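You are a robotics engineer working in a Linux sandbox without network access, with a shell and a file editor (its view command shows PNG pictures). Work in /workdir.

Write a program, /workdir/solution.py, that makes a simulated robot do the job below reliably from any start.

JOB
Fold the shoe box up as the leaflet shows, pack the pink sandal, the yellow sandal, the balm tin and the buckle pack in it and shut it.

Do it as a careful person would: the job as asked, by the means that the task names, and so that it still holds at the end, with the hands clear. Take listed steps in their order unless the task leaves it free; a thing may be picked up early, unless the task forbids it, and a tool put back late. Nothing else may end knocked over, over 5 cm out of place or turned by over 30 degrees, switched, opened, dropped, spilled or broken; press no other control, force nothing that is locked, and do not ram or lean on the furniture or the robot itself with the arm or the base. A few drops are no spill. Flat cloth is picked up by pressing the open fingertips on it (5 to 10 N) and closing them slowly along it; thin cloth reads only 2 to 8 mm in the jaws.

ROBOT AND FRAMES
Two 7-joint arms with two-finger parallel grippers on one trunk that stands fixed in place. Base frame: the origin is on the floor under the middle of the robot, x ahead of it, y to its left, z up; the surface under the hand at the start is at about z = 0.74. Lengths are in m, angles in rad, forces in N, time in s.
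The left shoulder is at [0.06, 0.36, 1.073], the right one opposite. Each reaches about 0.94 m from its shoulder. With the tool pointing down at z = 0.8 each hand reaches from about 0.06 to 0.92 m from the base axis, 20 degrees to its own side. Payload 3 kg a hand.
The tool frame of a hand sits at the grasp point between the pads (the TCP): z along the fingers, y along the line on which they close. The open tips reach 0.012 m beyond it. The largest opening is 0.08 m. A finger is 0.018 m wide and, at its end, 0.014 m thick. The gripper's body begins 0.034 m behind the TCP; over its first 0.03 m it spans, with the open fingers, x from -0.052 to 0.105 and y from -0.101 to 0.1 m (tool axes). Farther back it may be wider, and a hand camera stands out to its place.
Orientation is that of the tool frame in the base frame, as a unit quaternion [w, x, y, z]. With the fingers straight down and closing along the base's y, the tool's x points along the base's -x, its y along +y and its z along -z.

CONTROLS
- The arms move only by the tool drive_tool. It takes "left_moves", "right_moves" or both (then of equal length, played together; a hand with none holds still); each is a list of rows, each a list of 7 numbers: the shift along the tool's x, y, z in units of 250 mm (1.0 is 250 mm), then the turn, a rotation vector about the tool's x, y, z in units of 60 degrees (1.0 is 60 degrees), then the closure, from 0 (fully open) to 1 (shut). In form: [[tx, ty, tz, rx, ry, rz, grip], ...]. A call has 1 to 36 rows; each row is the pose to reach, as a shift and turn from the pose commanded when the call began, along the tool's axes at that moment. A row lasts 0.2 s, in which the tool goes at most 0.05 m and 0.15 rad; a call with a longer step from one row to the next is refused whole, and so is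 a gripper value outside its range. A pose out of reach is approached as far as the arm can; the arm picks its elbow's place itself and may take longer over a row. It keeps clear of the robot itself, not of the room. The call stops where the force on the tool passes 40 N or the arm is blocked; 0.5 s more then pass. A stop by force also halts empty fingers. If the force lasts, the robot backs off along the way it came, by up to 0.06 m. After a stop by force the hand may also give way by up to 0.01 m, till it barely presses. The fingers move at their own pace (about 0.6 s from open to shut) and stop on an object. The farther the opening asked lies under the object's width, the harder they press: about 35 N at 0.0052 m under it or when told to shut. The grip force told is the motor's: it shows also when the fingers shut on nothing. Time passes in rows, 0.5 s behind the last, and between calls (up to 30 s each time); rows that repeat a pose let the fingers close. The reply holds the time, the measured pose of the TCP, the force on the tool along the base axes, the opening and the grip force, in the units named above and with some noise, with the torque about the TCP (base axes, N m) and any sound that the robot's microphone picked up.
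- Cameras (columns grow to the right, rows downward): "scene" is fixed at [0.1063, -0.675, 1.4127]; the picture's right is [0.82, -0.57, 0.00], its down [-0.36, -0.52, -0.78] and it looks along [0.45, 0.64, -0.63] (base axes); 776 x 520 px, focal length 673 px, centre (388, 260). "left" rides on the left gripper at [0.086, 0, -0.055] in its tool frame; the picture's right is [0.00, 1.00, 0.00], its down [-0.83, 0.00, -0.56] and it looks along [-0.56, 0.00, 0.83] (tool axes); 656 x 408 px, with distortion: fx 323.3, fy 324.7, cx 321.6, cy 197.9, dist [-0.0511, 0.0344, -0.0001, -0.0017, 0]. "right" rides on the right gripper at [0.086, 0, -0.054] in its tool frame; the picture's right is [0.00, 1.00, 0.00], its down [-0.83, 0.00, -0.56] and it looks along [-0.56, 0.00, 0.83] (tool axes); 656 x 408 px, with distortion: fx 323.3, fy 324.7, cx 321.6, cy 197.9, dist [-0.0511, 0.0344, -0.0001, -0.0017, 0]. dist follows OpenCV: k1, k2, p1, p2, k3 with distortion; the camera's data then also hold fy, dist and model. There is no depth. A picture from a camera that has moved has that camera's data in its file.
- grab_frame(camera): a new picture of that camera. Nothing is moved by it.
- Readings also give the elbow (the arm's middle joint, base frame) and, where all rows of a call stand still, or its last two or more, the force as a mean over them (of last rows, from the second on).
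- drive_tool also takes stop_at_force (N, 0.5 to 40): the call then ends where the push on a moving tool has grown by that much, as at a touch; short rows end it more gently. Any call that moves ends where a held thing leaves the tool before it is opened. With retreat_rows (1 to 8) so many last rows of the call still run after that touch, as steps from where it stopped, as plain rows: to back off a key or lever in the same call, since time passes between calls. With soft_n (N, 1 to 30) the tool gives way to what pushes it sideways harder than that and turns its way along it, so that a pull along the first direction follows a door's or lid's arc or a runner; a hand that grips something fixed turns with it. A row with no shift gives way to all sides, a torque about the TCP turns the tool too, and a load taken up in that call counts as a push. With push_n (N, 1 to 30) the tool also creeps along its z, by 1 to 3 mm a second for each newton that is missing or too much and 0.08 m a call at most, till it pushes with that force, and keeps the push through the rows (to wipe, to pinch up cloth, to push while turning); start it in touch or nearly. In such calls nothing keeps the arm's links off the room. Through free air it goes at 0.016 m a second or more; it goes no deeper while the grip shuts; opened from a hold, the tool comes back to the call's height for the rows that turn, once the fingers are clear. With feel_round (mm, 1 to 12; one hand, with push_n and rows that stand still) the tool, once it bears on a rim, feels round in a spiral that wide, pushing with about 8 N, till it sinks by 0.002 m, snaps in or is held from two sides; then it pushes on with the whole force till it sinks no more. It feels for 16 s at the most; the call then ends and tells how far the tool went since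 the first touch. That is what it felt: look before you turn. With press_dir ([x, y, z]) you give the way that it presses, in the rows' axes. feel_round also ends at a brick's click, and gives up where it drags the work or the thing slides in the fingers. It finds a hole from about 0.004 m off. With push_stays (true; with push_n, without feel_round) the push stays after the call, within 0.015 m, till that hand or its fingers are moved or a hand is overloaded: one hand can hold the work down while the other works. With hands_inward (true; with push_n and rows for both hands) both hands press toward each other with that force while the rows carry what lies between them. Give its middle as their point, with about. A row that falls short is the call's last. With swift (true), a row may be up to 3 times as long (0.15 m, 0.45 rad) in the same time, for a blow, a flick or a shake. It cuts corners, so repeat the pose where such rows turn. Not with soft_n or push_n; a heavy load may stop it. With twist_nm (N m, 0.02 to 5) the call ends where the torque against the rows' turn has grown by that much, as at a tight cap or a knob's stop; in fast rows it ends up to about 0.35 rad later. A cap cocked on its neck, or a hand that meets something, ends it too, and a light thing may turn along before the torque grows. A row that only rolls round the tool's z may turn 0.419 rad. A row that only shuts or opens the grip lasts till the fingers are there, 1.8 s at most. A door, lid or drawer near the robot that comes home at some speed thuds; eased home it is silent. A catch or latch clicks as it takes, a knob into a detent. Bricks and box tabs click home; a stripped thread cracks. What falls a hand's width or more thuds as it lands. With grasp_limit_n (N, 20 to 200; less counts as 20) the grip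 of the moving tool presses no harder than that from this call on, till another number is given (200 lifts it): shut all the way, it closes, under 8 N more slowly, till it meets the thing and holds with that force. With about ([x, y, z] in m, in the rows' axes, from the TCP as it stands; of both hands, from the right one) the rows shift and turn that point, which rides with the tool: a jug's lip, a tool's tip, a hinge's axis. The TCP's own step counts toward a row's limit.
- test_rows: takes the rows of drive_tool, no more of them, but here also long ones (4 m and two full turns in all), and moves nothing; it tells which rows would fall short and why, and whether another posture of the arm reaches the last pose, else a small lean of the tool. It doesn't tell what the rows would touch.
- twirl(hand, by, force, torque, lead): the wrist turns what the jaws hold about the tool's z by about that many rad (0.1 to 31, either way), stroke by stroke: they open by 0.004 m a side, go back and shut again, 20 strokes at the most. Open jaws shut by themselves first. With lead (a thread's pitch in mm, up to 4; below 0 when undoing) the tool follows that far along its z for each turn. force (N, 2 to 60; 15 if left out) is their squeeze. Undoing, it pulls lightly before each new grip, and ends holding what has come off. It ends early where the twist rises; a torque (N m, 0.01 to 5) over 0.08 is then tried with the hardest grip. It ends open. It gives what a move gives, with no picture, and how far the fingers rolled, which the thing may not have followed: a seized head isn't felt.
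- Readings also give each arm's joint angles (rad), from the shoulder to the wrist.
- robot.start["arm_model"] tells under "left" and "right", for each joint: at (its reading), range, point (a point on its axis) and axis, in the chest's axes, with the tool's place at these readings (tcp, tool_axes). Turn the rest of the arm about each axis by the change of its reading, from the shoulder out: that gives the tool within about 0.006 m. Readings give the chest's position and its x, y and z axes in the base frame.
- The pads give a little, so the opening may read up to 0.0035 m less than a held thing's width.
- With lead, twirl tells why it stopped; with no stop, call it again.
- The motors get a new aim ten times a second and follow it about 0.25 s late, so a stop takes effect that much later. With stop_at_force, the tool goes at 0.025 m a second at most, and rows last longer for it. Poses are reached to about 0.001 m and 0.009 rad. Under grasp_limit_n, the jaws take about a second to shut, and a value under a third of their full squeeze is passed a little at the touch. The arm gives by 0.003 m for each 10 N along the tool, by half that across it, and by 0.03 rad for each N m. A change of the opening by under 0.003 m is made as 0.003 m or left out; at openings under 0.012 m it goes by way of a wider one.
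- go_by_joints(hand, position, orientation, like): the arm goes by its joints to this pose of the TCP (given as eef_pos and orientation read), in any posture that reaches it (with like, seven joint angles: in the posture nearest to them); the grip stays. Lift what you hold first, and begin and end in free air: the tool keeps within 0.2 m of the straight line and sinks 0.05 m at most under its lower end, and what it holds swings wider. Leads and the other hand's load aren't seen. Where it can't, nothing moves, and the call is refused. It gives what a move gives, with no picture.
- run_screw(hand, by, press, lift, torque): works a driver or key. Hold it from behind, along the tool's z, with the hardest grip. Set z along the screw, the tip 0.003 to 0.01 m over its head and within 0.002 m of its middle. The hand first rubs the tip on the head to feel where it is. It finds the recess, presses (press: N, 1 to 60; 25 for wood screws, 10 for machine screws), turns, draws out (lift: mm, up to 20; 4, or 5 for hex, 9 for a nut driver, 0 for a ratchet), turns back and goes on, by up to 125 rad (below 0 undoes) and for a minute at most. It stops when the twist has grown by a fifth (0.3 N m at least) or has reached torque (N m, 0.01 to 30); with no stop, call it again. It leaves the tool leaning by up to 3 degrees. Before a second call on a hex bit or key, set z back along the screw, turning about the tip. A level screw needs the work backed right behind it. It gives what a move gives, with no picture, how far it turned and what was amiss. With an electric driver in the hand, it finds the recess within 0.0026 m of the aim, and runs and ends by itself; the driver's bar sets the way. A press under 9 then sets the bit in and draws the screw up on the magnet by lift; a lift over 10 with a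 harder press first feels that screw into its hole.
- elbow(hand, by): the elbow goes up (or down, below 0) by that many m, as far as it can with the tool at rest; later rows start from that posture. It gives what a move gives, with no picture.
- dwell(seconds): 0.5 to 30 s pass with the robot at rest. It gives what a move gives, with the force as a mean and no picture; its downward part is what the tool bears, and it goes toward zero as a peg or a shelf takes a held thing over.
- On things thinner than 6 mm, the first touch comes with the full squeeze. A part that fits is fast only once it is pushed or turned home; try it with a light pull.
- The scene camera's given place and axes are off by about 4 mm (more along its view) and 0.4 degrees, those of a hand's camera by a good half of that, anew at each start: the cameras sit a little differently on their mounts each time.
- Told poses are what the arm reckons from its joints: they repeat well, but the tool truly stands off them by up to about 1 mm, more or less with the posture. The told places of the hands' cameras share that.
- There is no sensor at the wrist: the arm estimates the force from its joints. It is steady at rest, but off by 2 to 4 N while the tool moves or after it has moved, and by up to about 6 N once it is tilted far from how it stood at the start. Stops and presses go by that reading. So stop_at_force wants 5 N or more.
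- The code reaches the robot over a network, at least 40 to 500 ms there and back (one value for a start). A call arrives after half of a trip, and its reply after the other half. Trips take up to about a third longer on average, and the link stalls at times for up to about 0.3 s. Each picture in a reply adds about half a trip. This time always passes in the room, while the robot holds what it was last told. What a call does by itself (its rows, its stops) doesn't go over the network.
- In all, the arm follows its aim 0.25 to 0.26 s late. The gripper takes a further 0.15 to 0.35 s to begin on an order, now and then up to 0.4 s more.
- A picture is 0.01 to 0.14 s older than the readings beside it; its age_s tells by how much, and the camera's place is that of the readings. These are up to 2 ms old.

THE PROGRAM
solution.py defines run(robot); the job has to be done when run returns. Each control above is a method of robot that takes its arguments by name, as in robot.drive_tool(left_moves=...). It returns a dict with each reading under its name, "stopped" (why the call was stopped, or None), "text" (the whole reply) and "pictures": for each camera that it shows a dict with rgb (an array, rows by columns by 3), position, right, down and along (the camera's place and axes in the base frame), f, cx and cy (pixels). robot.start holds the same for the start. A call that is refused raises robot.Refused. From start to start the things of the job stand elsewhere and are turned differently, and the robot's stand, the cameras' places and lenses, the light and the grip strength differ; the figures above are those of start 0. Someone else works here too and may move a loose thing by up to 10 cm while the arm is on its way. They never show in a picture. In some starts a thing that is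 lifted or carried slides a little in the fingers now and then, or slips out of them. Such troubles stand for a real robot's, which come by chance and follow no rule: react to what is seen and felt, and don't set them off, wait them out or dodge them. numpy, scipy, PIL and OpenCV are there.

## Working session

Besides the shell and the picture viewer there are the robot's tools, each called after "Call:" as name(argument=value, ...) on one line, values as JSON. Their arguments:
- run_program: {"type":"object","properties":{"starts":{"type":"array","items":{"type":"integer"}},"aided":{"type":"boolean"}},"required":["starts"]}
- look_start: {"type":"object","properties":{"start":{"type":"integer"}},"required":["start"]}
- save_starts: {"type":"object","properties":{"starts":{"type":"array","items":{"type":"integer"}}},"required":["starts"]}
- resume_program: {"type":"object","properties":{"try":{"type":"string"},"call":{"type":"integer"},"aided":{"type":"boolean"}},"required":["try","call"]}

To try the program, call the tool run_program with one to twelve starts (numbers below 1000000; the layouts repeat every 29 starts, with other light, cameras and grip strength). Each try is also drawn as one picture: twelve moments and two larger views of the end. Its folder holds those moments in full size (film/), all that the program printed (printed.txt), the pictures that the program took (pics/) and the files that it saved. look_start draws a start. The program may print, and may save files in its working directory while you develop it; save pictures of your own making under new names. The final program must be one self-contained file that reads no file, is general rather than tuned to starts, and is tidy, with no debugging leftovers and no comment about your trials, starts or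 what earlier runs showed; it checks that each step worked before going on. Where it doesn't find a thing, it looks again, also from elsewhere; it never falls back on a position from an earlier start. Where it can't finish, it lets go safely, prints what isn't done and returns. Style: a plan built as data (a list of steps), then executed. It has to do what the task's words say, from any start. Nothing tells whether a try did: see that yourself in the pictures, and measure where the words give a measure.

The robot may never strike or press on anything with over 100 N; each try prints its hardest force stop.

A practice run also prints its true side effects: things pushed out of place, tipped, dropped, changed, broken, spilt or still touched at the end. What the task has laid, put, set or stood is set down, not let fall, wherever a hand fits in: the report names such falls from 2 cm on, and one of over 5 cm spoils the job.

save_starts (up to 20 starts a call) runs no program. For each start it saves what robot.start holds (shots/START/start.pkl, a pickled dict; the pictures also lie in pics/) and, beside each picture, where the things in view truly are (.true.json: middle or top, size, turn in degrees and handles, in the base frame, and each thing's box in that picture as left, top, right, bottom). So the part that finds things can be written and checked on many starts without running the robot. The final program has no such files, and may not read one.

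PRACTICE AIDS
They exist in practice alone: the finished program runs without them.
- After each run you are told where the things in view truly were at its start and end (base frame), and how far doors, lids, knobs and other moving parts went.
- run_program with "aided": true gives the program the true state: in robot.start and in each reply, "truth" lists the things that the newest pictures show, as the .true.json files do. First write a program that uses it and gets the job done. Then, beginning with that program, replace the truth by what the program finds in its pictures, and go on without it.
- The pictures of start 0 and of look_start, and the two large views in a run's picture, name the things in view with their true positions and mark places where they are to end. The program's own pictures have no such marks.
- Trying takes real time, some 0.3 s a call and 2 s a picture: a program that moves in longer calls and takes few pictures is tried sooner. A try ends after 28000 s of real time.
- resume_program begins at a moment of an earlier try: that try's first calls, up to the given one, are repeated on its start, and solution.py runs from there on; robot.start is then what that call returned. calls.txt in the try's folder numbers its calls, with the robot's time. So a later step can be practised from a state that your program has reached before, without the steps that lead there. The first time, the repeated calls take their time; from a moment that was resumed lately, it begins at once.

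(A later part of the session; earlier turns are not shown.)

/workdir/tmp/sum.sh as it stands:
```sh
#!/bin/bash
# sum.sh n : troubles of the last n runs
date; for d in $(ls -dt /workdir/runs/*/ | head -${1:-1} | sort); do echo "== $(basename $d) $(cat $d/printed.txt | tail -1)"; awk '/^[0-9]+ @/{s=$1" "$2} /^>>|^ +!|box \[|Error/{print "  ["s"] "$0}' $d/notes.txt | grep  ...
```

Call:
run_program(starts=[114,21,36,63,104,112,58,38], aided=true)

```text
start 114: the program ran to its end; ended at 1492 s after 632 calls; force stops 0; side effects: none; picture: runs/105_start114/film.png
truly, at the start (base frame, m): shoe box middle [0.646, 0.015, 0.741], turned 143.0 degrees; pink sandal middle [0.52, 0.363, 0.76], turned 106.0 degrees; shoe box inside top [0.645, 0.013, 0.743], turned 143.0 degrees; yellow sandal middle [0.549, -0.391, 0.76], turned -172.0 degrees; balm tin middle [0.659, 0.323, 0.75], turned -150.0 degrees; buckle pack middle [0.847, -0.217, 0.751], turned 47.0 degrees; shoe box lid middle [0.521, -0.151, 0.741], turned to -0.0 degrees (shut 90.0, open 0.0); shoe box lid flap middle [0.463, -0.228, 0.741], turned to 0.0 degrees (shut 90.0, open 0.0); shoe box left lid wing middle [0.616, -0.226, 0.741], turned to 0.0 degrees (shut 90.0, open 0.0); shoe box back wall middle [0.582, -0.07, 0.741], turned to -0.0 degrees (shut 90.0, open 0.0); shoe box right lid wing middle [0.423, -0.081, 0.741], turned to 0.0 degrees (shut 90.0, open 0.0); shoe box left back ear middle [0.687, -0.149, 0.741], turned to 0.0 degrees (shut 90.0, open 0.0); shoe box right back ear middle [0.478, 0.009, 0.741], turned to 0.0 degrees (shut 90.0, open 0.0); shoe box left side middle [0.751, -0.065, 0.741], turned to 0.0 degrees (shut 90.0, open 0.0); shoe box right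 side middle [0.542, 0.094, 0.741], turned to 0.0 degrees (shut 90.0, open 0.0); shoe box right front ear middle [0.606, 0.179, 0.741], turned to -0.0 degrees (shut 90.0, open 0.0)
truly, at the end (base frame, m): shoe box wall top middle [0.645, 0.157, 0.791], turned to 89.2 degrees (shut 90.0, open 0.0); shoe box front wall middle [0.645, 0.161, 0.766], turned to 89.4 degrees (shut 90.0, open 0.0); shoe box inner wall middle [0.645, 0.154, 0.767], turned to 90.0 degrees (shut 90.0, open 0.0); shoe box lid flap middle [0.646, 0.149, 0.765], turned to 85.4 degrees (shut 90.0, open 0.0); shoe box lid middle [0.647, 0.072, 0.788], turned to 94.3 degrees (shut 90.0, open 0.0); shoe box left lid wing middle [0.747, 0.077, 0.769], turned to 98.0 degrees (shut 90.0, open 0.0); shoe box right lid wing middle [0.548, 0.072, 0.769], turned to 97.2 degrees (shut 90.0, open 0.0); shoe box left side middle [0.753, 0.081, 0.766], turned to 91.4 degrees (shut 90.0, open 0.0); shoe box right side middle [0.541, 0.076, 0.766], turned to 91.5 degrees (shut 90.0, open 0.0); shoe box back wall middle [0.649, -0.004, 0.766], turned to 87.6 degrees (shut 90.0, open 0.0); box leaflet middle [0.967, 0.101, 0.873], turned -77.0 degrees
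truly, parts that move: shoe box lid turns from 90 (shut) to 0 (open) degrees: -0 at the start, -0.2 to 94.3 on the way, 94.3 at the end; shoe box lid flap turns from 90 (shut) to 0 (open) degrees: 0 at the start, 0 to 103.2 on the way, 85.4 at the end; shoe box left lid wing turns from 90 (shut) to 0 (open) degrees: 0 at the start, 0 to 165 on the way, 98 at the end; shoe box back wall turns from 90 (shut) to 0 (open) degrees: -0 at the start, -6.3 to 90.6 on the way, 87.6 at the end; shoe box right lid wing turns from 90 (shut) to 0 (open) degrees: 0 at the start, 0 to 163.7 on the way, 97.2 at the end; shoe box left back ear turns from 90 (shut) to 0 (open) degrees: 0 at the start, -53.9 to 151.8 on the way, 89.5 at the end; shoe box right back ear turns from 90 (shut) to 0 (open) degrees: 0 at the start, -62.4 to 151 on the way, 89.5 at the end; shoe box left side turns from 90 (shut) to 0 (open) degrees: 0 at the start, 0 to 155 on the way, 91.4 at the end
END in step 27, 1 troubles, 1715s real

start 21: the program ran to its end; ended at 1629 s after 765 calls; force stops 5, the hardest at 40 N; side effects: none; picture: runs/105_start21/film.png
truly, at the start (base frame, m): shoe box middle [0.343, 0.026, 0.741], turned -176.0 degrees; pink sandal middle [0.406, 0.333, 0.76], turned 70.0 degrees; shoe box inside top [0.343, 0.024, 0.743], turned -176.0 degrees; yellow sandal middle [0.489, -0.4, 0.76], turned 79.0 degrees; balm tin middle [0.612, 0.285, 0.75], turned -44.0 degrees; buckle pack middle [0.389, -0.369, 0.751], turned 1.0 degrees; shoe box left lid wing middle [0.478, -0.176, 0.741], turned to 0.0 degrees (shut 90.0, open 0.0); shoe box left back ear middle [0.481, -0.07, 0.741], turned to 0.0 degrees (shut 90.0, open 0.0); box leaflet middle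 [0.683, -0.011, 0.873], turned -101.0 degrees; shoe box lid flap middle [0.364, -0.277, 0.741], turned to 0.0 degrees (shut 90.0, open 0.0); shoe box lid middle [0.357, -0.181, 0.741], turned to 0.0 degrees (shut 90.0, open 0.0); shoe box left front ear middle [0.467, 0.142, 0.741], turned to -0.0 degrees (shut 90.0, open 0.0); shoe box back wall middle [0.351, -0.08, 0.741], turned to -0.0 degrees (shut 90.0, open 0.0); shoe box left side middle [0.474, 0.035, 0.741], turned to 0.0 degrees (shut 90.0, open 0.0); shoe box right lid wing middle [0.237, -0.192, 0.741], turned to 0.0 degrees (shut 90.0, open 0.0); guide pin middle [0.517, -0.565, 0.782], turned -90.0 degrees
truly, at the end (base frame, m): shoe box wall top middle [0.397, 0.179, 0.791], turned to 89.5 degrees (shut 90.0, open 0.0); shoe box front wall middle [0.398, 0.182, 0.766], turned to 89.4 degrees (shut 90.0, open 0.0); shoe box inner wall middle [0.397, 0.175, 0.767], turned to 89.7 degrees (shut 90.0, open 0.0); shoe box lid flap middle [0.396, 0.17, 0.764], turned to 84.8 degrees (shut 90.0, open 0.0); shoe box lid middle [0.388, 0.093, 0.787], turned to 94.8 degrees (shut 90.0, open 0.0); shoe box right lid wing middle [0.29, 0.106, 0.768], turned to 98.9 degrees (shut 90.0, open 0.0); shoe box left lid wing middle [0.487, 0.085, 0.768], turned to 99.3 degrees (shut 90.0, open 0.0); shoe box right side middle [0.284, 0.111, 0.766], turned to 91.5 degrees (shut 90.0, open 0.0); shoe box left side middle [0.495, 0.089, 0.766], turned to 90.7 degrees (shut 90.0, open 0.0); shoe box back wall middle [0.38, 0.018, 0.766], turned to 87.6 degrees (shut 90.0, open 0.0); box leaflet middle [0.683, -0.011, 0.873], turned -101.0 degrees; lock pin middle [0.389, -0.565, 0.774], turned -90.0 degrees; pouring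 bush middle [0.343, -0.565, 0.779], turned -90.0 degrees; lock pin middle [0.435, -0.565, 0.774], turned -90.0 degrees; air vent middle [0.303, -0.565, 0.776], turned -90.0 degrees; air vent middle [0.269, -0.565, 0.776], turned -90.0 degrees
truly, parts that move: shoe box left lid wing turns from 90 (shut) to 0 (open) degrees: 0 at the start, 0 to 167 on the way, 99.3 at the end; shoe box left back ear turns from 90 (shut) to 0 (open) degrees: 0 at the start, -51.1 to 150.8 on the way, 89.5 at the end; shoe box lid flap turns from 90 (shut) to 0 (open) degrees: 0 at the start, 0 to 107 on the way, 84.8 at the end; shoe box lid turns from 90 (shut) to 0 (open) degrees: 0 at the start, -0.4 to 94.8 on the way, 94.8 at the end; shoe box left front ear turns from 90 (shut) to 0 (open) degrees: -0 at the start, -50.7 to 141.8 on the way, 89.6 at the end; shoe box back wall turns from 90 (shut) to 0 (open) degrees: -0 at the start, -5.7 to 90.6 on the way, 87.6 at the end; shoe box left side turns from 90 (shut) to 0 (open) degrees: 0 at the start, 0 to 154.2 on the way, 90.7 at the end; shoe box right lid wing turns from 90 (shut) to 0 (open) degrees: 0 at the start, 0 to 166.3 on the way, 98.9 at the end
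END in step 27, 4 troubles, 1757s real

start 36: the program ran to its end; ended at 1320 s after 599 calls; force stops 0; side effects: none; picture: runs/105_start36/film.png
truly, at the start (base frame, m): shoe box middle [0.63, 0.145, 0.741], turned -170.0 degrees; pink sandal middle [0.557, 0.462, 0.76], turned -135.0 degrees; shoe box inside top [0.63, 0.143, 0.743], turned -170.0 degrees; yellow sandal middle [0.753, -0.349, 0.76], turned -165.0 degrees; balm tin middle [0.729, 0.418, 0.75], turned -124.0 degrees; buckle pack middle [0.609, -0.254, 0.751], turned 69.0 degrees; shoe box right lid wing middle [0.548, -0.084, 0.741], turned to 0.0 degrees (shut 90.0, open 0.0); shoe box right back ear middle [0.52, 0.017, 0.741], turned to 0.0 degrees (shut 90.0, open 0.0); shoe box lid middle [0.667, -0.059, 0.741], turned to 0.0 degrees (shut 90.0, open 0.0); shoe box right side middle [0.501, 0.121, 0.741], turned to 0.0 degrees (shut 90.0, open 0.0); shoe box back wall middle [0.649, 0.04, 0.741], turned to -0.0 degrees (shut 90.0, open 0.0); shoe box lid flap middle [0.684, -0.154, 0.741], turned to 0.0 degrees (shut 90.0, open 0.0); shoe box right front ear middle [0.482, 0.227, 0.741], turned to -0.0 degrees (shut 90.0, open 0.0); shoe box inner wall middle [0.601, 0.304, 0.741], turned to -0.0 degrees (shut 90.0, open 0.0); shoe box wall top middle [0.606, 0.277, 0.741], turned to -0.0 degrees (shut 90.0, open 0.0); shoe box front wall middle [0.611, 0.249, 0.741], turned to -0.0 degrees (shut 90.0, open 0.0)
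truly, at the end (base frame, m): shoe box middle [0.639, 0.086, 0.741], turned 179.0 degrees; shoe box wall top middle [0.641, 0.164, 0.791], turned to 89.0 degrees (shut 90.0, open 0.0); shoe box front wall middle [0.641, 0.168, 0.766], turned to 89.4 degrees (shut 90.0, open 0.0); shoe box inner wall middle [0.641, 0.161, 0.767], turned to 90.1 degrees (shut 90.0, open 0.0); shoe box lid flap middle [0.64, 0.156, 0.764], turned to 84.8 degrees (shut 90.0, open 0.0); shoe box lid middle [0.639, 0.079, 0.787], turned to 94.8 degrees (shut 90.0, open 0.0); shoe box right lid wing middle [0.54, 0.083, 0.768], turned to 97.7 degrees (shut 90.0, open 0.0); shoe box left lid wing middle [0.738, 0.08, 0.768], turned to 99.1 degrees (shut 90.0, open 0.0); shoe box right side middle [0.534, 0.087, 0.766], turned to 91.5 degrees (shut 90.0, open 0.0); shoe box left side middle [0.745, 0.084, 0.766], turned to 91.3 degrees (shut 90.0, open 0.0); shoe box back wall middle [0.638, 0.003, 0.766], turned to 87.6 degrees (shut 90.0, open 0.0); box leaflet middle [0.95, -0.039, 0.873], turned -91.0 degrees
truly, parts that move: shoe box right lid wing turns from 90 (shut) to 0 (open) degrees: 0 at the start, 0 to 164.4 on the way, 97.7 at the end; shoe box right back ear turns from 90 (shut) to 0 (open) degrees: 0 at the start, -68.5 to 153.6 on the way, 89.5 at the end; shoe box lid turns from 90 (shut) to 0 (open) degrees: 0 at the start, -0.3 to 94.8 on the way, 94.8 at the end; shoe box right side turns from 90 (shut) to 0 (open) degrees: 0 at the start, 0 to 159.1 on the way, 91.5 at the end; shoe box back wall turns from 90 (shut) to 0 (open) degrees: -0 at the start, -4.5 to 90.6 on the way, 87.6 at the end; shoe box lid flap turns from 90 (shut) to 0 (open) degrees: 0 at the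 start, 0 to 106.9 on the way, 84.8 at the end; shoe box right front ear turns from 90 (shut) to 0 (open) degrees: -0 at the start, -68 to 143 on the way, 89.6 at the end; shoe box inner wall turns from 90 (shut) to 0 (open) degrees: -0 at the start, -0 to 109.2 on the way, 90.1 at the end
END in step 27, 1 troubles, 1512s real

start 63: the program ran to its end; ended at 1591 s after 619 calls; force stops 6, the hardest at 40 N; side effects: none; picture: runs/105_start63/film.png
truly, at the start (base frame, m): shoe box middle [0.437, 0.092, 0.741], turned 151.0 degrees; pink sandal middle [0.351, 0.378, 0.76], turned 91.0 degrees; shoe box inside top [0.436, 0.09, 0.743], turned 151.0 degrees; yellow sandal middle [0.302, -0.383, 0.76], turned 53.0 degrees; balm tin middle [0.429, 0.372, 0.75], turned 76.0 degrees; buckle pack middle [0.476, -0.248, 0.751], turned -82.0 degrees; box leaflet middle [0.771, -0.071, 0.873], turned -98.0 degrees; shoe box inner wall middle [0.514, 0.234, 0.741], turned to -0.0 degrees (shut 90.0, open 0.0); shoe box left lid wing middle [0.442, -0.151, 0.741], turned to 0.0 degrees (shut 90.0, open 0.0); shoe box wall top middle [0.501, 0.21, 0.741], turned to -0.0 degrees (shut 90.0, open 0.0); shoe box left back ear middle [0.501, -0.064, 0.741], turned to 0.0 degrees (shut 90.0, open 0.0); shoe box front wall middle [0.488, 0.185, 0.741], turned to -0.0 degrees (shut 90.0, open 0.0); shoe box right front ear middle [0.373, 0.249, 0.741], turned to -0.0 degrees (shut 90.0, open 0.0); shoe box left front ear middle [0.603, 0.123, 0.741], turned to -0.0 degrees (shut 90.0, open 0.0); shoe box left side middle [0.552, 0.029, 0.741], turned to 0.0 degrees (shut 90.0, open 0.0); guide pin middle [0.567, -0.565, 0.782], turned -90.0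 degrees
truly, at the end (base frame, m): shoe box wall top middle [0.495, 0.165, 0.791], turned to 89.6 degrees (shut 90.0, open 0.0); shoe box front wall middle [0.496, 0.168, 0.766], turned to 89.4 degrees (shut 90.0, open 0.0); shoe box inner wall middle [0.495, 0.161, 0.767], turned to 89.6 degrees (shut 90.0, open 0.0); shoe box lid flap middle [0.494, 0.157, 0.764], turned to 84.9 degrees (shut 90.0, open 0.0); shoe box lid middle [0.484, 0.08, 0.787], turned to 94.8 degrees (shut 90.0, open 0.0); shoe box left lid wing middle [0.583, 0.07, 0.768], turned to 98.4 degrees (shut 90.0, open 0.0); shoe box right lid wing middle [0.386, 0.095, 0.768], turned to 98.8 degrees (shut 90.0, open 0.0); shoe box left side middle [0.59, 0.073, 0.766], turned to 91.4 degrees (shut 90.0, open 0.0); shoe box right side middle [0.38, 0.101, 0.766], turned to 91.5 degrees (shut 90.0, open 0.0); shoe box back wall middle [0.474, 0.005, 0.766], turned to 87.6 degrees (shut 90.0, open 0.0); box leaflet middle [0.771, -0.071, 0.873], turned -98.0 degrees; lock pin middle [0.439, -0.565, 0.774], turned -90.0 degrees; lock pin middle [0.485, -0.565, 0.774], turned -90.0 degrees; pouring bush middle [0.393, -0.565, 0.779], turned -90.0 degrees; guide pin middle [0.527, -0.565, 0.782], turned -90.0 degrees; air vent middle [0.353, -0.565, 0.776], turned -90.0 degrees
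truly, parts that move: shoe box inner wall turns from 90 (shut) to 0 (open) degrees: -0 at the start, -0 to 109.7 on the way, 89.6 at the end; shoe box left lid wing turns from 90 (shut) to 0 (open) degrees: 0 at the start, 0 to 165 on the way, 98.4 at the end; shoe box wall top turns from 90 (shut) to 0 (open) degrees: -0 at the start, -0 to 97.5 on the way, 89.6 at the end; shoe box left back ear turns from 90 (shut) to 0 (open) degrees: 0 at the start, -60 to 152.2 on the way, 89.5 at the end; shoe box front wall turns from 90 (shut) to 0 (open) degrees: -0 at the start, -0 to 90.5 on the way, 89.4 at the end; shoe box right front ear turns from 90 (shut) to 0 (open) degrees: -0 at the start, -70.5 to 147.6 on the way, 89.6 at the end; shoe box left front ear turns from 90 (shut) to 0 (open) degrees: -0 at the start, -59.7 to 145.7 on the way, 89.6 at the end; shoe box left side turns from 90 (shut) to 0 (open) degrees: 0 at the start, 0 to 156.8 on the way, 91.4 at the end
END in step 27, 1 troubles, 1760s real

start 104: the program ran to its end; ended at 1359 s after 623 calls; force stops 0; side effects: none; picture: runs/105_start104/film.png
truly, at the start (base frame, m): shoe box middle [0.469, 0.123, 0.741], turned -171.0 degrees; pink sandal middle [0.383, 0.381, 0.76], turned -36.0 degrees; shoe box inside top [0.469, 0.121, 0.743], turned -171.0 degrees; yellow sandal middle [0.474, -0.382, 0.76], turned 139.0 degrees; balm tin middle [0.674, 0.36, 0.75], turned 174.0 degrees; buckle pack middle [0.422, -0.237, 0.751], turned -165.0 degrees; shoe box front wall middle [0.453, 0.228, 0.741], turned to -0.0 degrees (shut 90.0, open 0.0); shoe box wall top middle [0.449, 0.256, 0.741], turned to -0.0 degrees (shut 90.0, open 0.0); shoe box inner wall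 middle [0.445, 0.283, 0.741], turned to -0.0 degrees (shut 90.0, open 0.0); shoe box left front ear middle [0.582, 0.249, 0.741], turned to -0.0 degrees (shut 90.0, open 0.0); shoe box right front ear middle [0.323, 0.21, 0.741], turned to -0.0 degrees (shut 90.0, open 0.0); shoe box left side middle [0.599, 0.142, 0.741], turned to 0.0 degrees (shut 90.0, open 0.0); box leaflet middle [0.755, 0.003, 0.873], turned -85.0 degrees; shoe box right side middle [0.339, 0.103, 0.741], turned to 0.0 degrees (shut 90.0, open 0.0); shoe box left lid wing middle [0.62, -0.067, 0.741], turned to 0.0 degrees (shut 90.0, open 0.0); shoe box lid flap middle [0.514, -0.178, 0.741], turned to 0.0 degrees (shut 90.0, open 0.0)
truly, at the end (base frame, m): shoe box middle [0.43, 0.076, 0.741], turned 177.0 degrees; shoe box wall top middle [0.433, 0.154, 0.791], turned to 89.3 degrees (shut 90.0, open 0.0); shoe box front wall middle [0.433, 0.158, 0.766], turned to 89.4 degrees (shut 90.0, open 0.0); shoe box inner wall middle [0.433, 0.15, 0.767], turned to 89.9 degrees (shut 90.0, open 0.0); shoe box lid flap middle [0.433, 0.146, 0.766], turned to 85.9 degrees (shut 90.0, open 0.0); shoe box lid middle [0.429, 0.069, 0.789], turned to 93.9 degrees (shut 90.0, open 0.0); shoe box right lid wing middle [0.331, 0.076, 0.77], turned to 99.4 degrees (shut 90.0, open 0.0); shoe box left lid wing middle [0.528, 0.067, 0.77], turned to 98.9 degrees (shut 90.0, open 0.0); shoe box right side middle [0.324, 0.081, 0.766], turned to 91.5 degrees (shut 90.0, open 0.0); shoe box left side middle [0.535, 0.071, 0.766], turned to 91.3 degrees (shut 90.0, open 0.0); shoe box back wall middle [0.426, -0.007, 0.766], turned to 87.6 degrees (shut 90.0, open 0.0); box leaflet middle [0.757, 0.001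, 0.873], turned -86.0 degrees; guide pin middle [0.567, -0.565, 0.782], turned -90.0 degrees
truly, parts that move: shoe box front wall turns from 90 (shut) to 0 (open) degrees: -0 at the start, -0 to 90.5 on the way, 89.4 at the end; shoe box wall top turns from 90 (shut) to 0 (open) degrees: -0 at the start, -0.1 to 89.5 on the way, 89.3 at the end; shoe box inner wall turns from 90 (shut) to 0 (open) degrees: -0 at the start, -0 to 110.9 on the way, 89.9 at the end; shoe box left front ear turns from 90 (shut) to 0 (open) degrees: -0 at the start, -55.3 to 146.9 on the way, 89.6 at the end; shoe box right front ear turns from 90 (shut) to 0 (open) degrees: -0 at the start, -72.6 to 147.6 on the way, 89.6 at the end; shoe box left side turns from 90 (shut) to 0 (open) degrees: 0 at the start, 0 to 155.5 on the way, 91.3 at the end; shoe box right side turns from 90 (shut) to 0 (open) degrees: 0 at the start, 0 to 160.5 on the way, 91.5 at the end; shoe box left lid wing turns from 90 (shut) to 0 (open) degrees: 0 at the start, 0 to 165.9 on the way, 98.9 at the end
END in step 27, 1 troubles, 1554s real

start 112: the program ran to its end; ended at 1376 s after 649 calls; force stops 3, the hardest at 40 N; side effects: none; picture: runs/105_start112/film.png
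truly, at the start (base frame, m): shoe box middle [0.461, 0.002, 0.741], turned -165.0 degrees; pink sandal middle [0.465, 0.371, 0.76], turned 157.0 degrees; shoe box inside top [0.462, 0.0, 0.743], turned -165.0 degrees; yellow sandal middle [0.465, -0.405, 0.76], turned 47.0 degrees; balm tin middle [0.572, 0.229, 0.75], turned 165.0 degrees; buckle pack middle [0.607, -0.365, 0.751], turned 103.0 degrees; shoe box left front ear middle [0.559, 0.141, 0.741], turned to -0.0 degrees (shut 90.0, open 0.0); shoe box left lid wing middle [0.634, -0.169, 0.741], turned to 0.0 degrees (shut 90.0, open 0.0); shoe box lid flap middle [0.542, -0.291, 0.741], turned to 0.0 degrees (shut 90.0, open 0.0); shoe box lid middle [0.516, -0.198, 0.741], turned to 0.0 degrees (shut 90.0, open 0.0); box leaflet middle [0.821, 0.039, 0.873], turned -96.0 degrees; shoe box left side middle [0.588, 0.037, 0.741], turned to 0.0 degrees (shut 90.0, open 0.0); shoe box left back ear middle [0.616, -0.065, 0.741], turned to 0.0 degrees (shut 90.0, open 0.0); shoe box back wall middle [0.49, -0.1, 0.741], turned to -0.0 degrees (shut 90.0, open 0.0); shoe box inner wall middle [0.419, 0.158, 0.741], turned to -0.0 degrees (shut 90.0, open 0.0); shoe box wall top middle [0.426, 0.131, 0.741], turned to -0.0 degrees (shut 90.0, open 0.0)
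truly, at the end (base frame, m): shoe box inside top [0.51, 0.081, 0.743], turned 177.0 degrees; shoe box wall top middle [0.514, 0.161, 0.791], turned to 89.0 degrees (shut 90.0, open 0.0); shoe box front wall middle [0.514, 0.164, 0.766], turned to 89.4 degrees (shut 90.0, open 0.0); shoe box inner wall middle [0.514, 0.157, 0.767], turned to 90.2 degrees (shut 90.0, open 0.0); shoe box lid middle [0.51, 0.075, 0.788], turned to 94.4 degrees (shut 90.0, open 0.0); shoe box right lid wing middle [0.411, 0.083, 0.769], turned to 98.0 degrees (shut 90.0, open 0.0); shoe box left lid wing middle [0.609, 0.073, 0.769], turned to 98.1 degrees (shut 90.0, open 0.0); shoe box right side middle [0.404, 0.088, 0.766], turned to 91.5 degrees (shut 90.0, open 0.0); shoe box left side middle [0.616, 0.077, 0.766], turned to 91.4 degrees (shut 90.0, open 0.0); shoe box back wall middle [0.506, 0.0, 0.766], turned to 87.6 degrees (shut 90.0, open 0.0); box leaflet middle [0.821, 0.039, 0.873], turned -96.0 degrees
truly, parts that move: shoe box left front ear turns from 90 (shut) to 0 (open) degrees: -0 at the start, -58.6 to 145.4 on the way, 89.6 at the end; shoe box left lid wing turns from 90 (shut) to 0 (open) degrees: 0 at the start, 0 to 164.5 on the way, 98.1 at the end; shoe box lid flap turns from 90 (shut) to 0 (open) degrees: 0 at the start, 0 to 109.5 on the way, 85.3 at the end; shoe box lid turns from 90 (shut) to 0 (open) degrees: 0 at the start, -0.4 to 94.4 on the way, 94.4 at the end; shoe box left side turns from 90 (shut) to 0 (open) degrees: 0 at the start, 0 to 156.6 on the way, 91.4 at the end; shoe box left back ear turns from 90 (shut) to 0 (open) degrees: 0 at the start, -58.9 to 151.1 on the way, 89.5 at the end; shoe box back wall turns from 90 (shut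) to 0 (open) degrees: -0 at the start, -7.9 to 90.5 on the way, 87.6 at the end; shoe box inner wall turns from 90 (shut) to 0 (open) degrees: -0 at the start, -0 to 111.5 on the way, 90.2 at the end
END in step 27, 1 troubles, 1566s real

start 58: the program ran to its end; ended at 1457 s after 675 calls; force stops 1, the hardest at 40 N; side effects: none; picture: runs/105_start58/film.png
truly, at the start (base frame, m): shoe box middle [0.447, 0.064, 0.741], turned 169.0 degrees; pink sandal middle [0.397, 0.386, 0.76], turned -42.0 degrees; shoe box inside top [0.446, 0.062, 0.743], turned 169.0 degrees; yellow sandal middle [0.722, -0.261, 0.76], turned -149.0 degrees; balm tin middle [0.563, 0.371, 0.75], turned 171.0 degrees; buckle pack middle [0.401, -0.319, 0.751], turned -111.0 degrees; shoe box inner wall middle [0.479, 0.222, 0.741], turned to -0.0 degrees (shut 90.0, open 0.0); shoe box left lid wing middle [0.523, -0.166, 0.741], turned to 0.0 degrees (shut 90.0, open 0.0); shoe box wall top middle [0.473, 0.196, 0.741], turned to -0.0 degrees (shut 90.0, open 0.0); shoe box left back ear middle [0.554, -0.065, 0.741], turned to 0.0 degrees (shut 90.0, open 0.0); shoe box front wall middle [0.468, 0.168, 0.741], turned to -0.0 degrees (shut 90.0, open 0.0); shoe box left front ear middle [0.596, 0.143, 0.741], turned to -0.0 degrees (shut 90.0, open 0.0); box leaflet middle [0.723, 0.062, 0.873], turned -89.0 degrees; shoe box right front ear middle [0.34, 0.196, 0.741], turned to -0.0 degrees (shut 90.0, open 0.0); shoe box lid middle [0.406, -0.139, 0.741], turned to 0.0 degrees (shut 90.0, open 0.0); shoe box lid flap middle [0.386, -0.234, 0.741], turned to 0.0 degrees (shut 90.0, open 0.0)
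truly, at the end (base frame, m): shoe box wall top middle [0.417, 0.15, 0.791], turned to 88.8 degrees (shut 90.0, open 0.0); shoe box front wall middle [0.417, 0.154, 0.766], turned to 89.4 degrees (shut 90.0, open 0.0); shoe box inner wall middle [0.417, 0.147, 0.767], turned to 90.3 degrees (shut 90.0, open 0.0); shoe box lid flap middle [0.417, 0.142, 0.764], turned to 84.9 degrees (shut 90.0, open 0.0); shoe box lid middle [0.417, 0.065, 0.787], turned to 94.8 degrees (shut 90.0, open 0.0); shoe box left lid wing middle [0.516, 0.067, 0.768], turned to 99.1 degrees (shut 90.0, open 0.0); shoe box right lid wing middle [0.318, 0.068, 0.768], turned to 99.3 degrees (shut 90.0, open 0.0); shoe box left side middle [0.523, 0.071, 0.766], turned to 91.4 degrees (shut 90.0, open 0.0); shoe box right side middle [0.311, 0.073, 0.766], turned to 91.5 degrees (shut 90.0, open 0.0); shoe box back wall middle [0.416, -0.011, 0.766], turned to 87.6 degrees (shut 90.0, open 0.0); lock pin middle [0.485, -0.515, 0.774], turned -90.0 degrees; box leaflet middle [0.723, 0.062, 0.873], turned -89.0 degrees; guide pin middle [0.527, -0.515, 0.782], turned -90.0 degrees; guide pin middle [0.567, -0.515, 0.782], turned -90.0 degrees
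truly, parts that move: shoe box inner wall turns from 90 (shut) to 0 (open) degrees: -0 at the start, -0 to 112.8 on the way, 90.3 at the end; shoe box left lid wing turns from 90 (shut) to 0 (open) degrees: 0 at the start, 0 to 166.8 on the way, 99.1 at the end; shoe box wall top turns from 90 (shut) to 0 (open) degrees: -0 at the start, -0 to 89.1 on the way, 88.8 at the end; shoe box left back ear turns from 90 (shut) to 0 (open) degrees: 0 at the start, -59.2 to 150.3 on the way, 89.5 at the end; shoe box front wall turns from 90 (shut) to 0 (open) degrees: -0 at the start, -0 to 90.5 on the way, 89.4 at the end; shoe box left front ear turns from 90 (shut) to 0 (open) degrees: -0 at the start, -58.8 to 146 on the way, 89.6 at the end; shoe box right front ear turns from 90 (shut) to 0 (open) degrees: -0 at the start, -73.1 to 148.3 on the way, 89.6 at the end; shoe box lid turns from 90 (shut) to 0 (open) degrees: 0 at the start, -0.5 to 94.8 on the way, 94.8 at the end
END in step 27, 0 troubles, 1644s real

start 38: the program ran to its end; ended at 1294 s after 632 calls; force stops 0; side effects: none; picture: runs/105_start38/film.png
truly, at the start (base frame, m): shoe box middle [0.53, 0.037, 0.742], turned -172.0 degrees; pink sandal middle [0.432, 0.278, 0.76], turned 83.0 degrees; shoe box inside top [0.53, 0.035, 0.743], turned -172.0 degrees; yellow sandal middle [0.364, -0.37, 0.76], turned -143.0 degrees; balm tin middle [0.409, 0.412, 0.75], turned 54.0 degrees; buckle pack middle [0.462, -0.437, 0.751], turned -94.0 degrees; shoe box inner wall middle [0.509, 0.197, 0.741], turned to 0.0 degrees (shut 90.0, open 0.0); shoe box wall top middle [0.512, 0.17, 0.742], turned to 0.0 degrees (shut 90.0, open 0.0); shoe box front wall middle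 [0.516, 0.142, 0.742], turned to 0.0 degrees (shut 90.0, open 0.0); shoe box left front ear middle [0.646, 0.16, 0.742], turned to 0.0 degrees (shut 90.0, open 0.0); shoe box lid flap middle [0.57, -0.265, 0.741], turned to 0.0 degrees (shut 90.0, open 0.0); shoe box right front ear middle [0.386, 0.126, 0.742], turned to 0.0 degrees (shut 90.0, open 0.0); shoe box left side middle [0.66, 0.054, 0.742], turned to -0.0 degrees (shut 90.0, open 0.0); shoe box lid middle [0.557, -0.169, 0.741], turned to 0.0 degrees (shut 90.0, open 0.0); shoe box right lid wing middle [0.438, -0.188, 0.741], turned to 0.0 degrees (shut 90.0, open 0.0); box leaflet middle [0.787, 0.036, 0.873], turned -87.0 degrees
truly, at the end (base frame, m): shoe box middle [0.469, 0.066, 0.741], turned -180.0 degrees; shoe box inside top [0.469, 0.065, 0.743], turned -180.0 degrees; shoe box wall top middle [0.468, 0.145, 0.791], turned to 89.5 degrees (shut 90.0, open 0.0); shoe box front wall middle [0.468, 0.148, 0.766], turned to 89.4 degrees (shut 90.0, open 0.0); shoe box inner wall middle [0.468, 0.141, 0.767], turned to 89.7 degrees (shut 90.0, open 0.0); shoe box lid flap middle [0.468, 0.137, 0.764], turned to 84.9 degrees (shut 90.0, open 0.0); shoe box lid middle [0.469, 0.059, 0.787], turned to 94.8 degrees (shut 90.0, open 0.0); shoe box right lid wing middle [0.369, 0.061, 0.768], turned to 98.5 degrees (shut 90.0, open 0.0); shoe box left lid wing middle [0.568, 0.062, 0.768], turned to 97.1 degrees (shut 90.0, open 0.0); shoe box right side middle [0.363, 0.066, 0.766], turned to 91.5 degrees (shut 90.0, open 0.0); shoe box left side middle [0.575, 0.067, 0.766], turned to 89.9 degrees (shut 90.0, open 0.0); shoe box back wall middle [0.469, -0.016, 0.766], turned to 87.6 degrees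 (shut 90.0, open 0.0); box leaflet middle [0.787, 0.036, 0.873], turned -87.0 degrees; lock pin middle [0.485, -0.615, 0.774], turned -90.0 degrees
truly, parts that move: shoe box inner wall turns from 90 (shut) to 0 (open) degrees: 0 at the start, 0 to 109.9 on the way, 89.7 at the end; shoe box wall top turns from 90 (shut) to 0 (open) degrees: 0 at the start, -0.1 to 97.9 on the way, 89.5 at the end; shoe box front wall turns from 90 (shut) to 0 (open) degrees: 0 at the start, 0 to 90.5 on the way, 89.4 at the end; shoe box left front ear turns from 90 (shut) to 0 (open) degrees: 0 at the start, -39.8 to 146.7 on the way, 89.6 at the end; shoe box lid flap turns from 90 (shut) to 0 (open) degrees: 0 at the start, 0 to 105.8 on the way, 84.9 at the end; shoe box right front ear turns from 90 (shut) to 0 (open) degrees: 0 at the start, -70.5 to 148.3 on the way, 89.6 at the end; shoe box left side turns from 90 (shut) to 0 (open) degrees: -0 at the start, -0 to 151.2 on the way, 89.9 at the end; shoe box lid turns from 90 (shut) to 0 (open) degrees: 0 at the start, -0.4 to 94.8 on the way, 94.8 at the end
END in step 27, 1 troubles, 1563s real
```

```bash
cd /workdir && tmp/sum.sh 8 170 14
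```

```text
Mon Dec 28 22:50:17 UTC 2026
== 105_start104 END in step 27, 1 troubles, 1554s real
  [0 @0]    box [468.4 121.8   8.4] work [432.  80.   0.] edge 248 margin 14
  [27 @581]    ! 593 shut_lid:1535 right hand out of reach, approached as far as the arm can: row 2 (row 2: joint 1 at its end (1 is at the shoulder); short by 0.002 m an
  [27 @581] >> shut the lid: a pose is out of reach
== 105_start112 END in step 27, 1 troubles, 1566s real
  [0 @0]    box [461.2   1.2  15.3] work [498.  80.   0.] edge 298 margin 21
  [3 @103]    ! 127 prise:1179 stopped in row 5 (right hand): the force on the tool passed its limit at 40 N (the readings are from after the stop); the commanded pose is
  [3 @103] >> prise up the near side: stopped in row 5 (right hand): the force on the tool passed its limit at 40 N (the readings are from after the stop); the commanded 
  [3 @103]    ! 148 lift_edge:1159 stopped in row 9 (left hand): the force on the tool passed its limit at 40 N (the readings are from after the stop); the commanded pose
  [24 @577]    ! 582 part_sandals:1786 stopped in row 7 (left hand): the force on the tool passed its limit at 40 N (the readings are from after the stop); the commanded 
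== 105_start114 END in step 27, 1 troubles, 1715s real
  [0 @0]    box [645.7  14.  -37.1] work [632.  80.   2.] edge 448 margin 12
  [12 @269]    ! 309 press_home:1343 stopped in row 3 (left hand): the held thing left the tool; the commanded pose is now the measured one
  [18 @413] >> prise up the flap: the flap stays flat
== 105_start21 END in step 27, 4 troubles, 1757s real
  [0 @0]    box [342.7  26.3   4. ] work [370.  56.  -2.] edge 198 margin 4
  [1 @10]    ! 57 set_down:1670 stopped in row 8 (right hand): the held thing left the tool; the commanded pose is now the measured one
  [1 @10] >> gather the things out of the way: the buckle pack has slipped out of the jaws
  [3 @103]    ! 113 lift_edge:1159 stopped in row 12 (left hand): the force on the tool passed its limit at 40 N (the readings are from after the stop); the commanded pos
  [3 @103]    ! 116 bear_on_edge:1139 stopped in row 2 (right hand): the force on the tool passed its limit at 40 N (the readings are from after the stop); the commanded 
  [3 @103]    ! 120 lift_edge:1163 stopped in row 2 (right hand): the force on the tool passed its limit at 40 N (the readings are from after the stop); the commanded pos
  [3 @103]    ! 124 lift_edge:1159 stopped in row 10 (left hand): the force on the tool passed its limit at 40 N (the readings are from after the stop); the commanded pos
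  [4 @142]    ! 167 lift_edge:1159 left hand out of reach, approached as far as the arm can: row 10 (row 10: the arm would meet the other arm; short by 0.004 m and 0.0 ra
  [4 @142]    ! 169 lift_edge:1159 left hand out of reach, approached as far as the arm can: row 6 (row 6: the arm would meet the other arm; short by 0.004 m and 0.0 rad)
  [4 @142]    ! 171 lift_edge:1159 left hand out of reach, approached as far as the arm can: row 4 (row 4: the arm would meet the other arm; short by 0.003 m and 0.0 rad)
  [4 @142] >> prise up the far side: a pose is out of reach
  [4 @142]    ! 172 withdraw:982 right hand out of reach, approached as far as the arm can: row 1 (row 1: the arm would meet the other arm; short by 0.031 m and 0.0 rad)
  [18 @537]    ! 551 lift_edge:1159 stopped in row 2 (right hand): the force on the tool passed its limit at 40 N (the readings are from after the stop); the commanded po
  [26 @683]    ! 696 set_down:1670 stopped in row 14 (left hand): the held thing left the tool; the commanded pose is now the measured one
== 105_start36 END in step 27, 1 troubles, 1512s real
  [0 @0]    box [630.2 145.1  10.4] work [634.  80.   0.] edge 450 margin 14
  [22 @475] >> pack the pink sandal: the pink sandal is not in the jaws
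== 105_start38 END in step 27, 1 troubles, 1563s real
  [0 @0]    box [530.7  35.    7.5] work [470.  80.   0.] edge 250 margin 14
  [18 @413] >> prise up the flap: the flap stays flat
== 105_start58 END in step 27, 0 troubles, 1644s real
  [0 @0]    box [447.4  62.5 -11.6] work [422.  80.   0.] edge 250 margin 2
  [14 @380]    ! 391 lift_edge:1159 stopped in row 12 (right hand): the force on the tool passed its limit at 40 N (the readings are from after the stop); the commanded p
== 105_start63 END in step 27, 1 troubles, 1760s real
  [0 @0]    box [437.2  90.4 -28.7] work [478.  80.  -6.] edge 250 margin 14
  [3 @81]    ! 91 lift_edge:1159 stopped in row 7 (left hand): the force on the tool passed its limit at 40 N (the readings are from after the stop); the commanded pose i
  [3 @81]    ! 97 lift_edge:1159 stopped in row 7 (left hand): the force on the tool passed its limit at 40 N (the readings are from after the stop); the commanded pose i
  [3 @81]    ! 99 lift_edge:1159 stopped in row 8 (left hand): the force on the tool passed its limit at 40 N (the readings are from after the stop); the commanded pose i
  [3 @81]    ! 102 bear_on_edge:1139 stopped in row 3 (left hand): the force on the tool passed its limit at 40 N (the readings are from after the stop); the commanded po
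  [3 @81]    ! 106 lift_edge:1163 stopped in row 3 (right hand): the force on the tool passed its limit at 40 N (the readings are from after the stop); the commanded pose
  [3 @81]    ! 117 prise:1188 stopped in row 11 (left hand): the force on the tool passed its limit at 40 N (the readings are from after the stop); the commanded pose is 
  [27 @576]    ! 589 shut_lid:1535 right hand out of reach, approached as far as the arm can: row 2 (row 2: joint 1, 6 at its end (1 is at the shoulder); short by 0.004 m
  [27 @576] >> shut the lid: a pose is out of reach
  [27 @576]    ! 591 withdraw:982 right hand out of reach, approached as far as the arm can: row 4 (row 4: joint 1, 6 at its end (1 is at the shoulder); short by 0.012 m 
  [27 @576]    ! 593 take_posture:779 right hand out of reach, approached as far as the arm can: row 1 (row 1: joint 1, 6 at its end (1 is at the shoulder); short by 0.02
  [27 @576]    ! 594 take_posture:779 right hand out of reach, approached as far as the arm can: row 1 (row 1: joint 1, 5, 6 at its end (1 is at the shoulder); short by 0
```

```bash
cd /workdir && ls && wc -l src/*
```

```text
build.py
data
dev
pics
runs
shots
solution.py
src
start0
tmp
tools_montage.py
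tools_truth.py
   89 src/a_head.py
  102 src/b_view.py
  235 src/c_box.py
  169 src/d_things.py
  210 src/e_arms.py
  199 src/f_job.py
  403 src/g_fold.py
  147 src/h_lid.py
  236 src/i_pack.py
   59 src/j_plan.py
   79 src/z_dev.py
 1928 total
```

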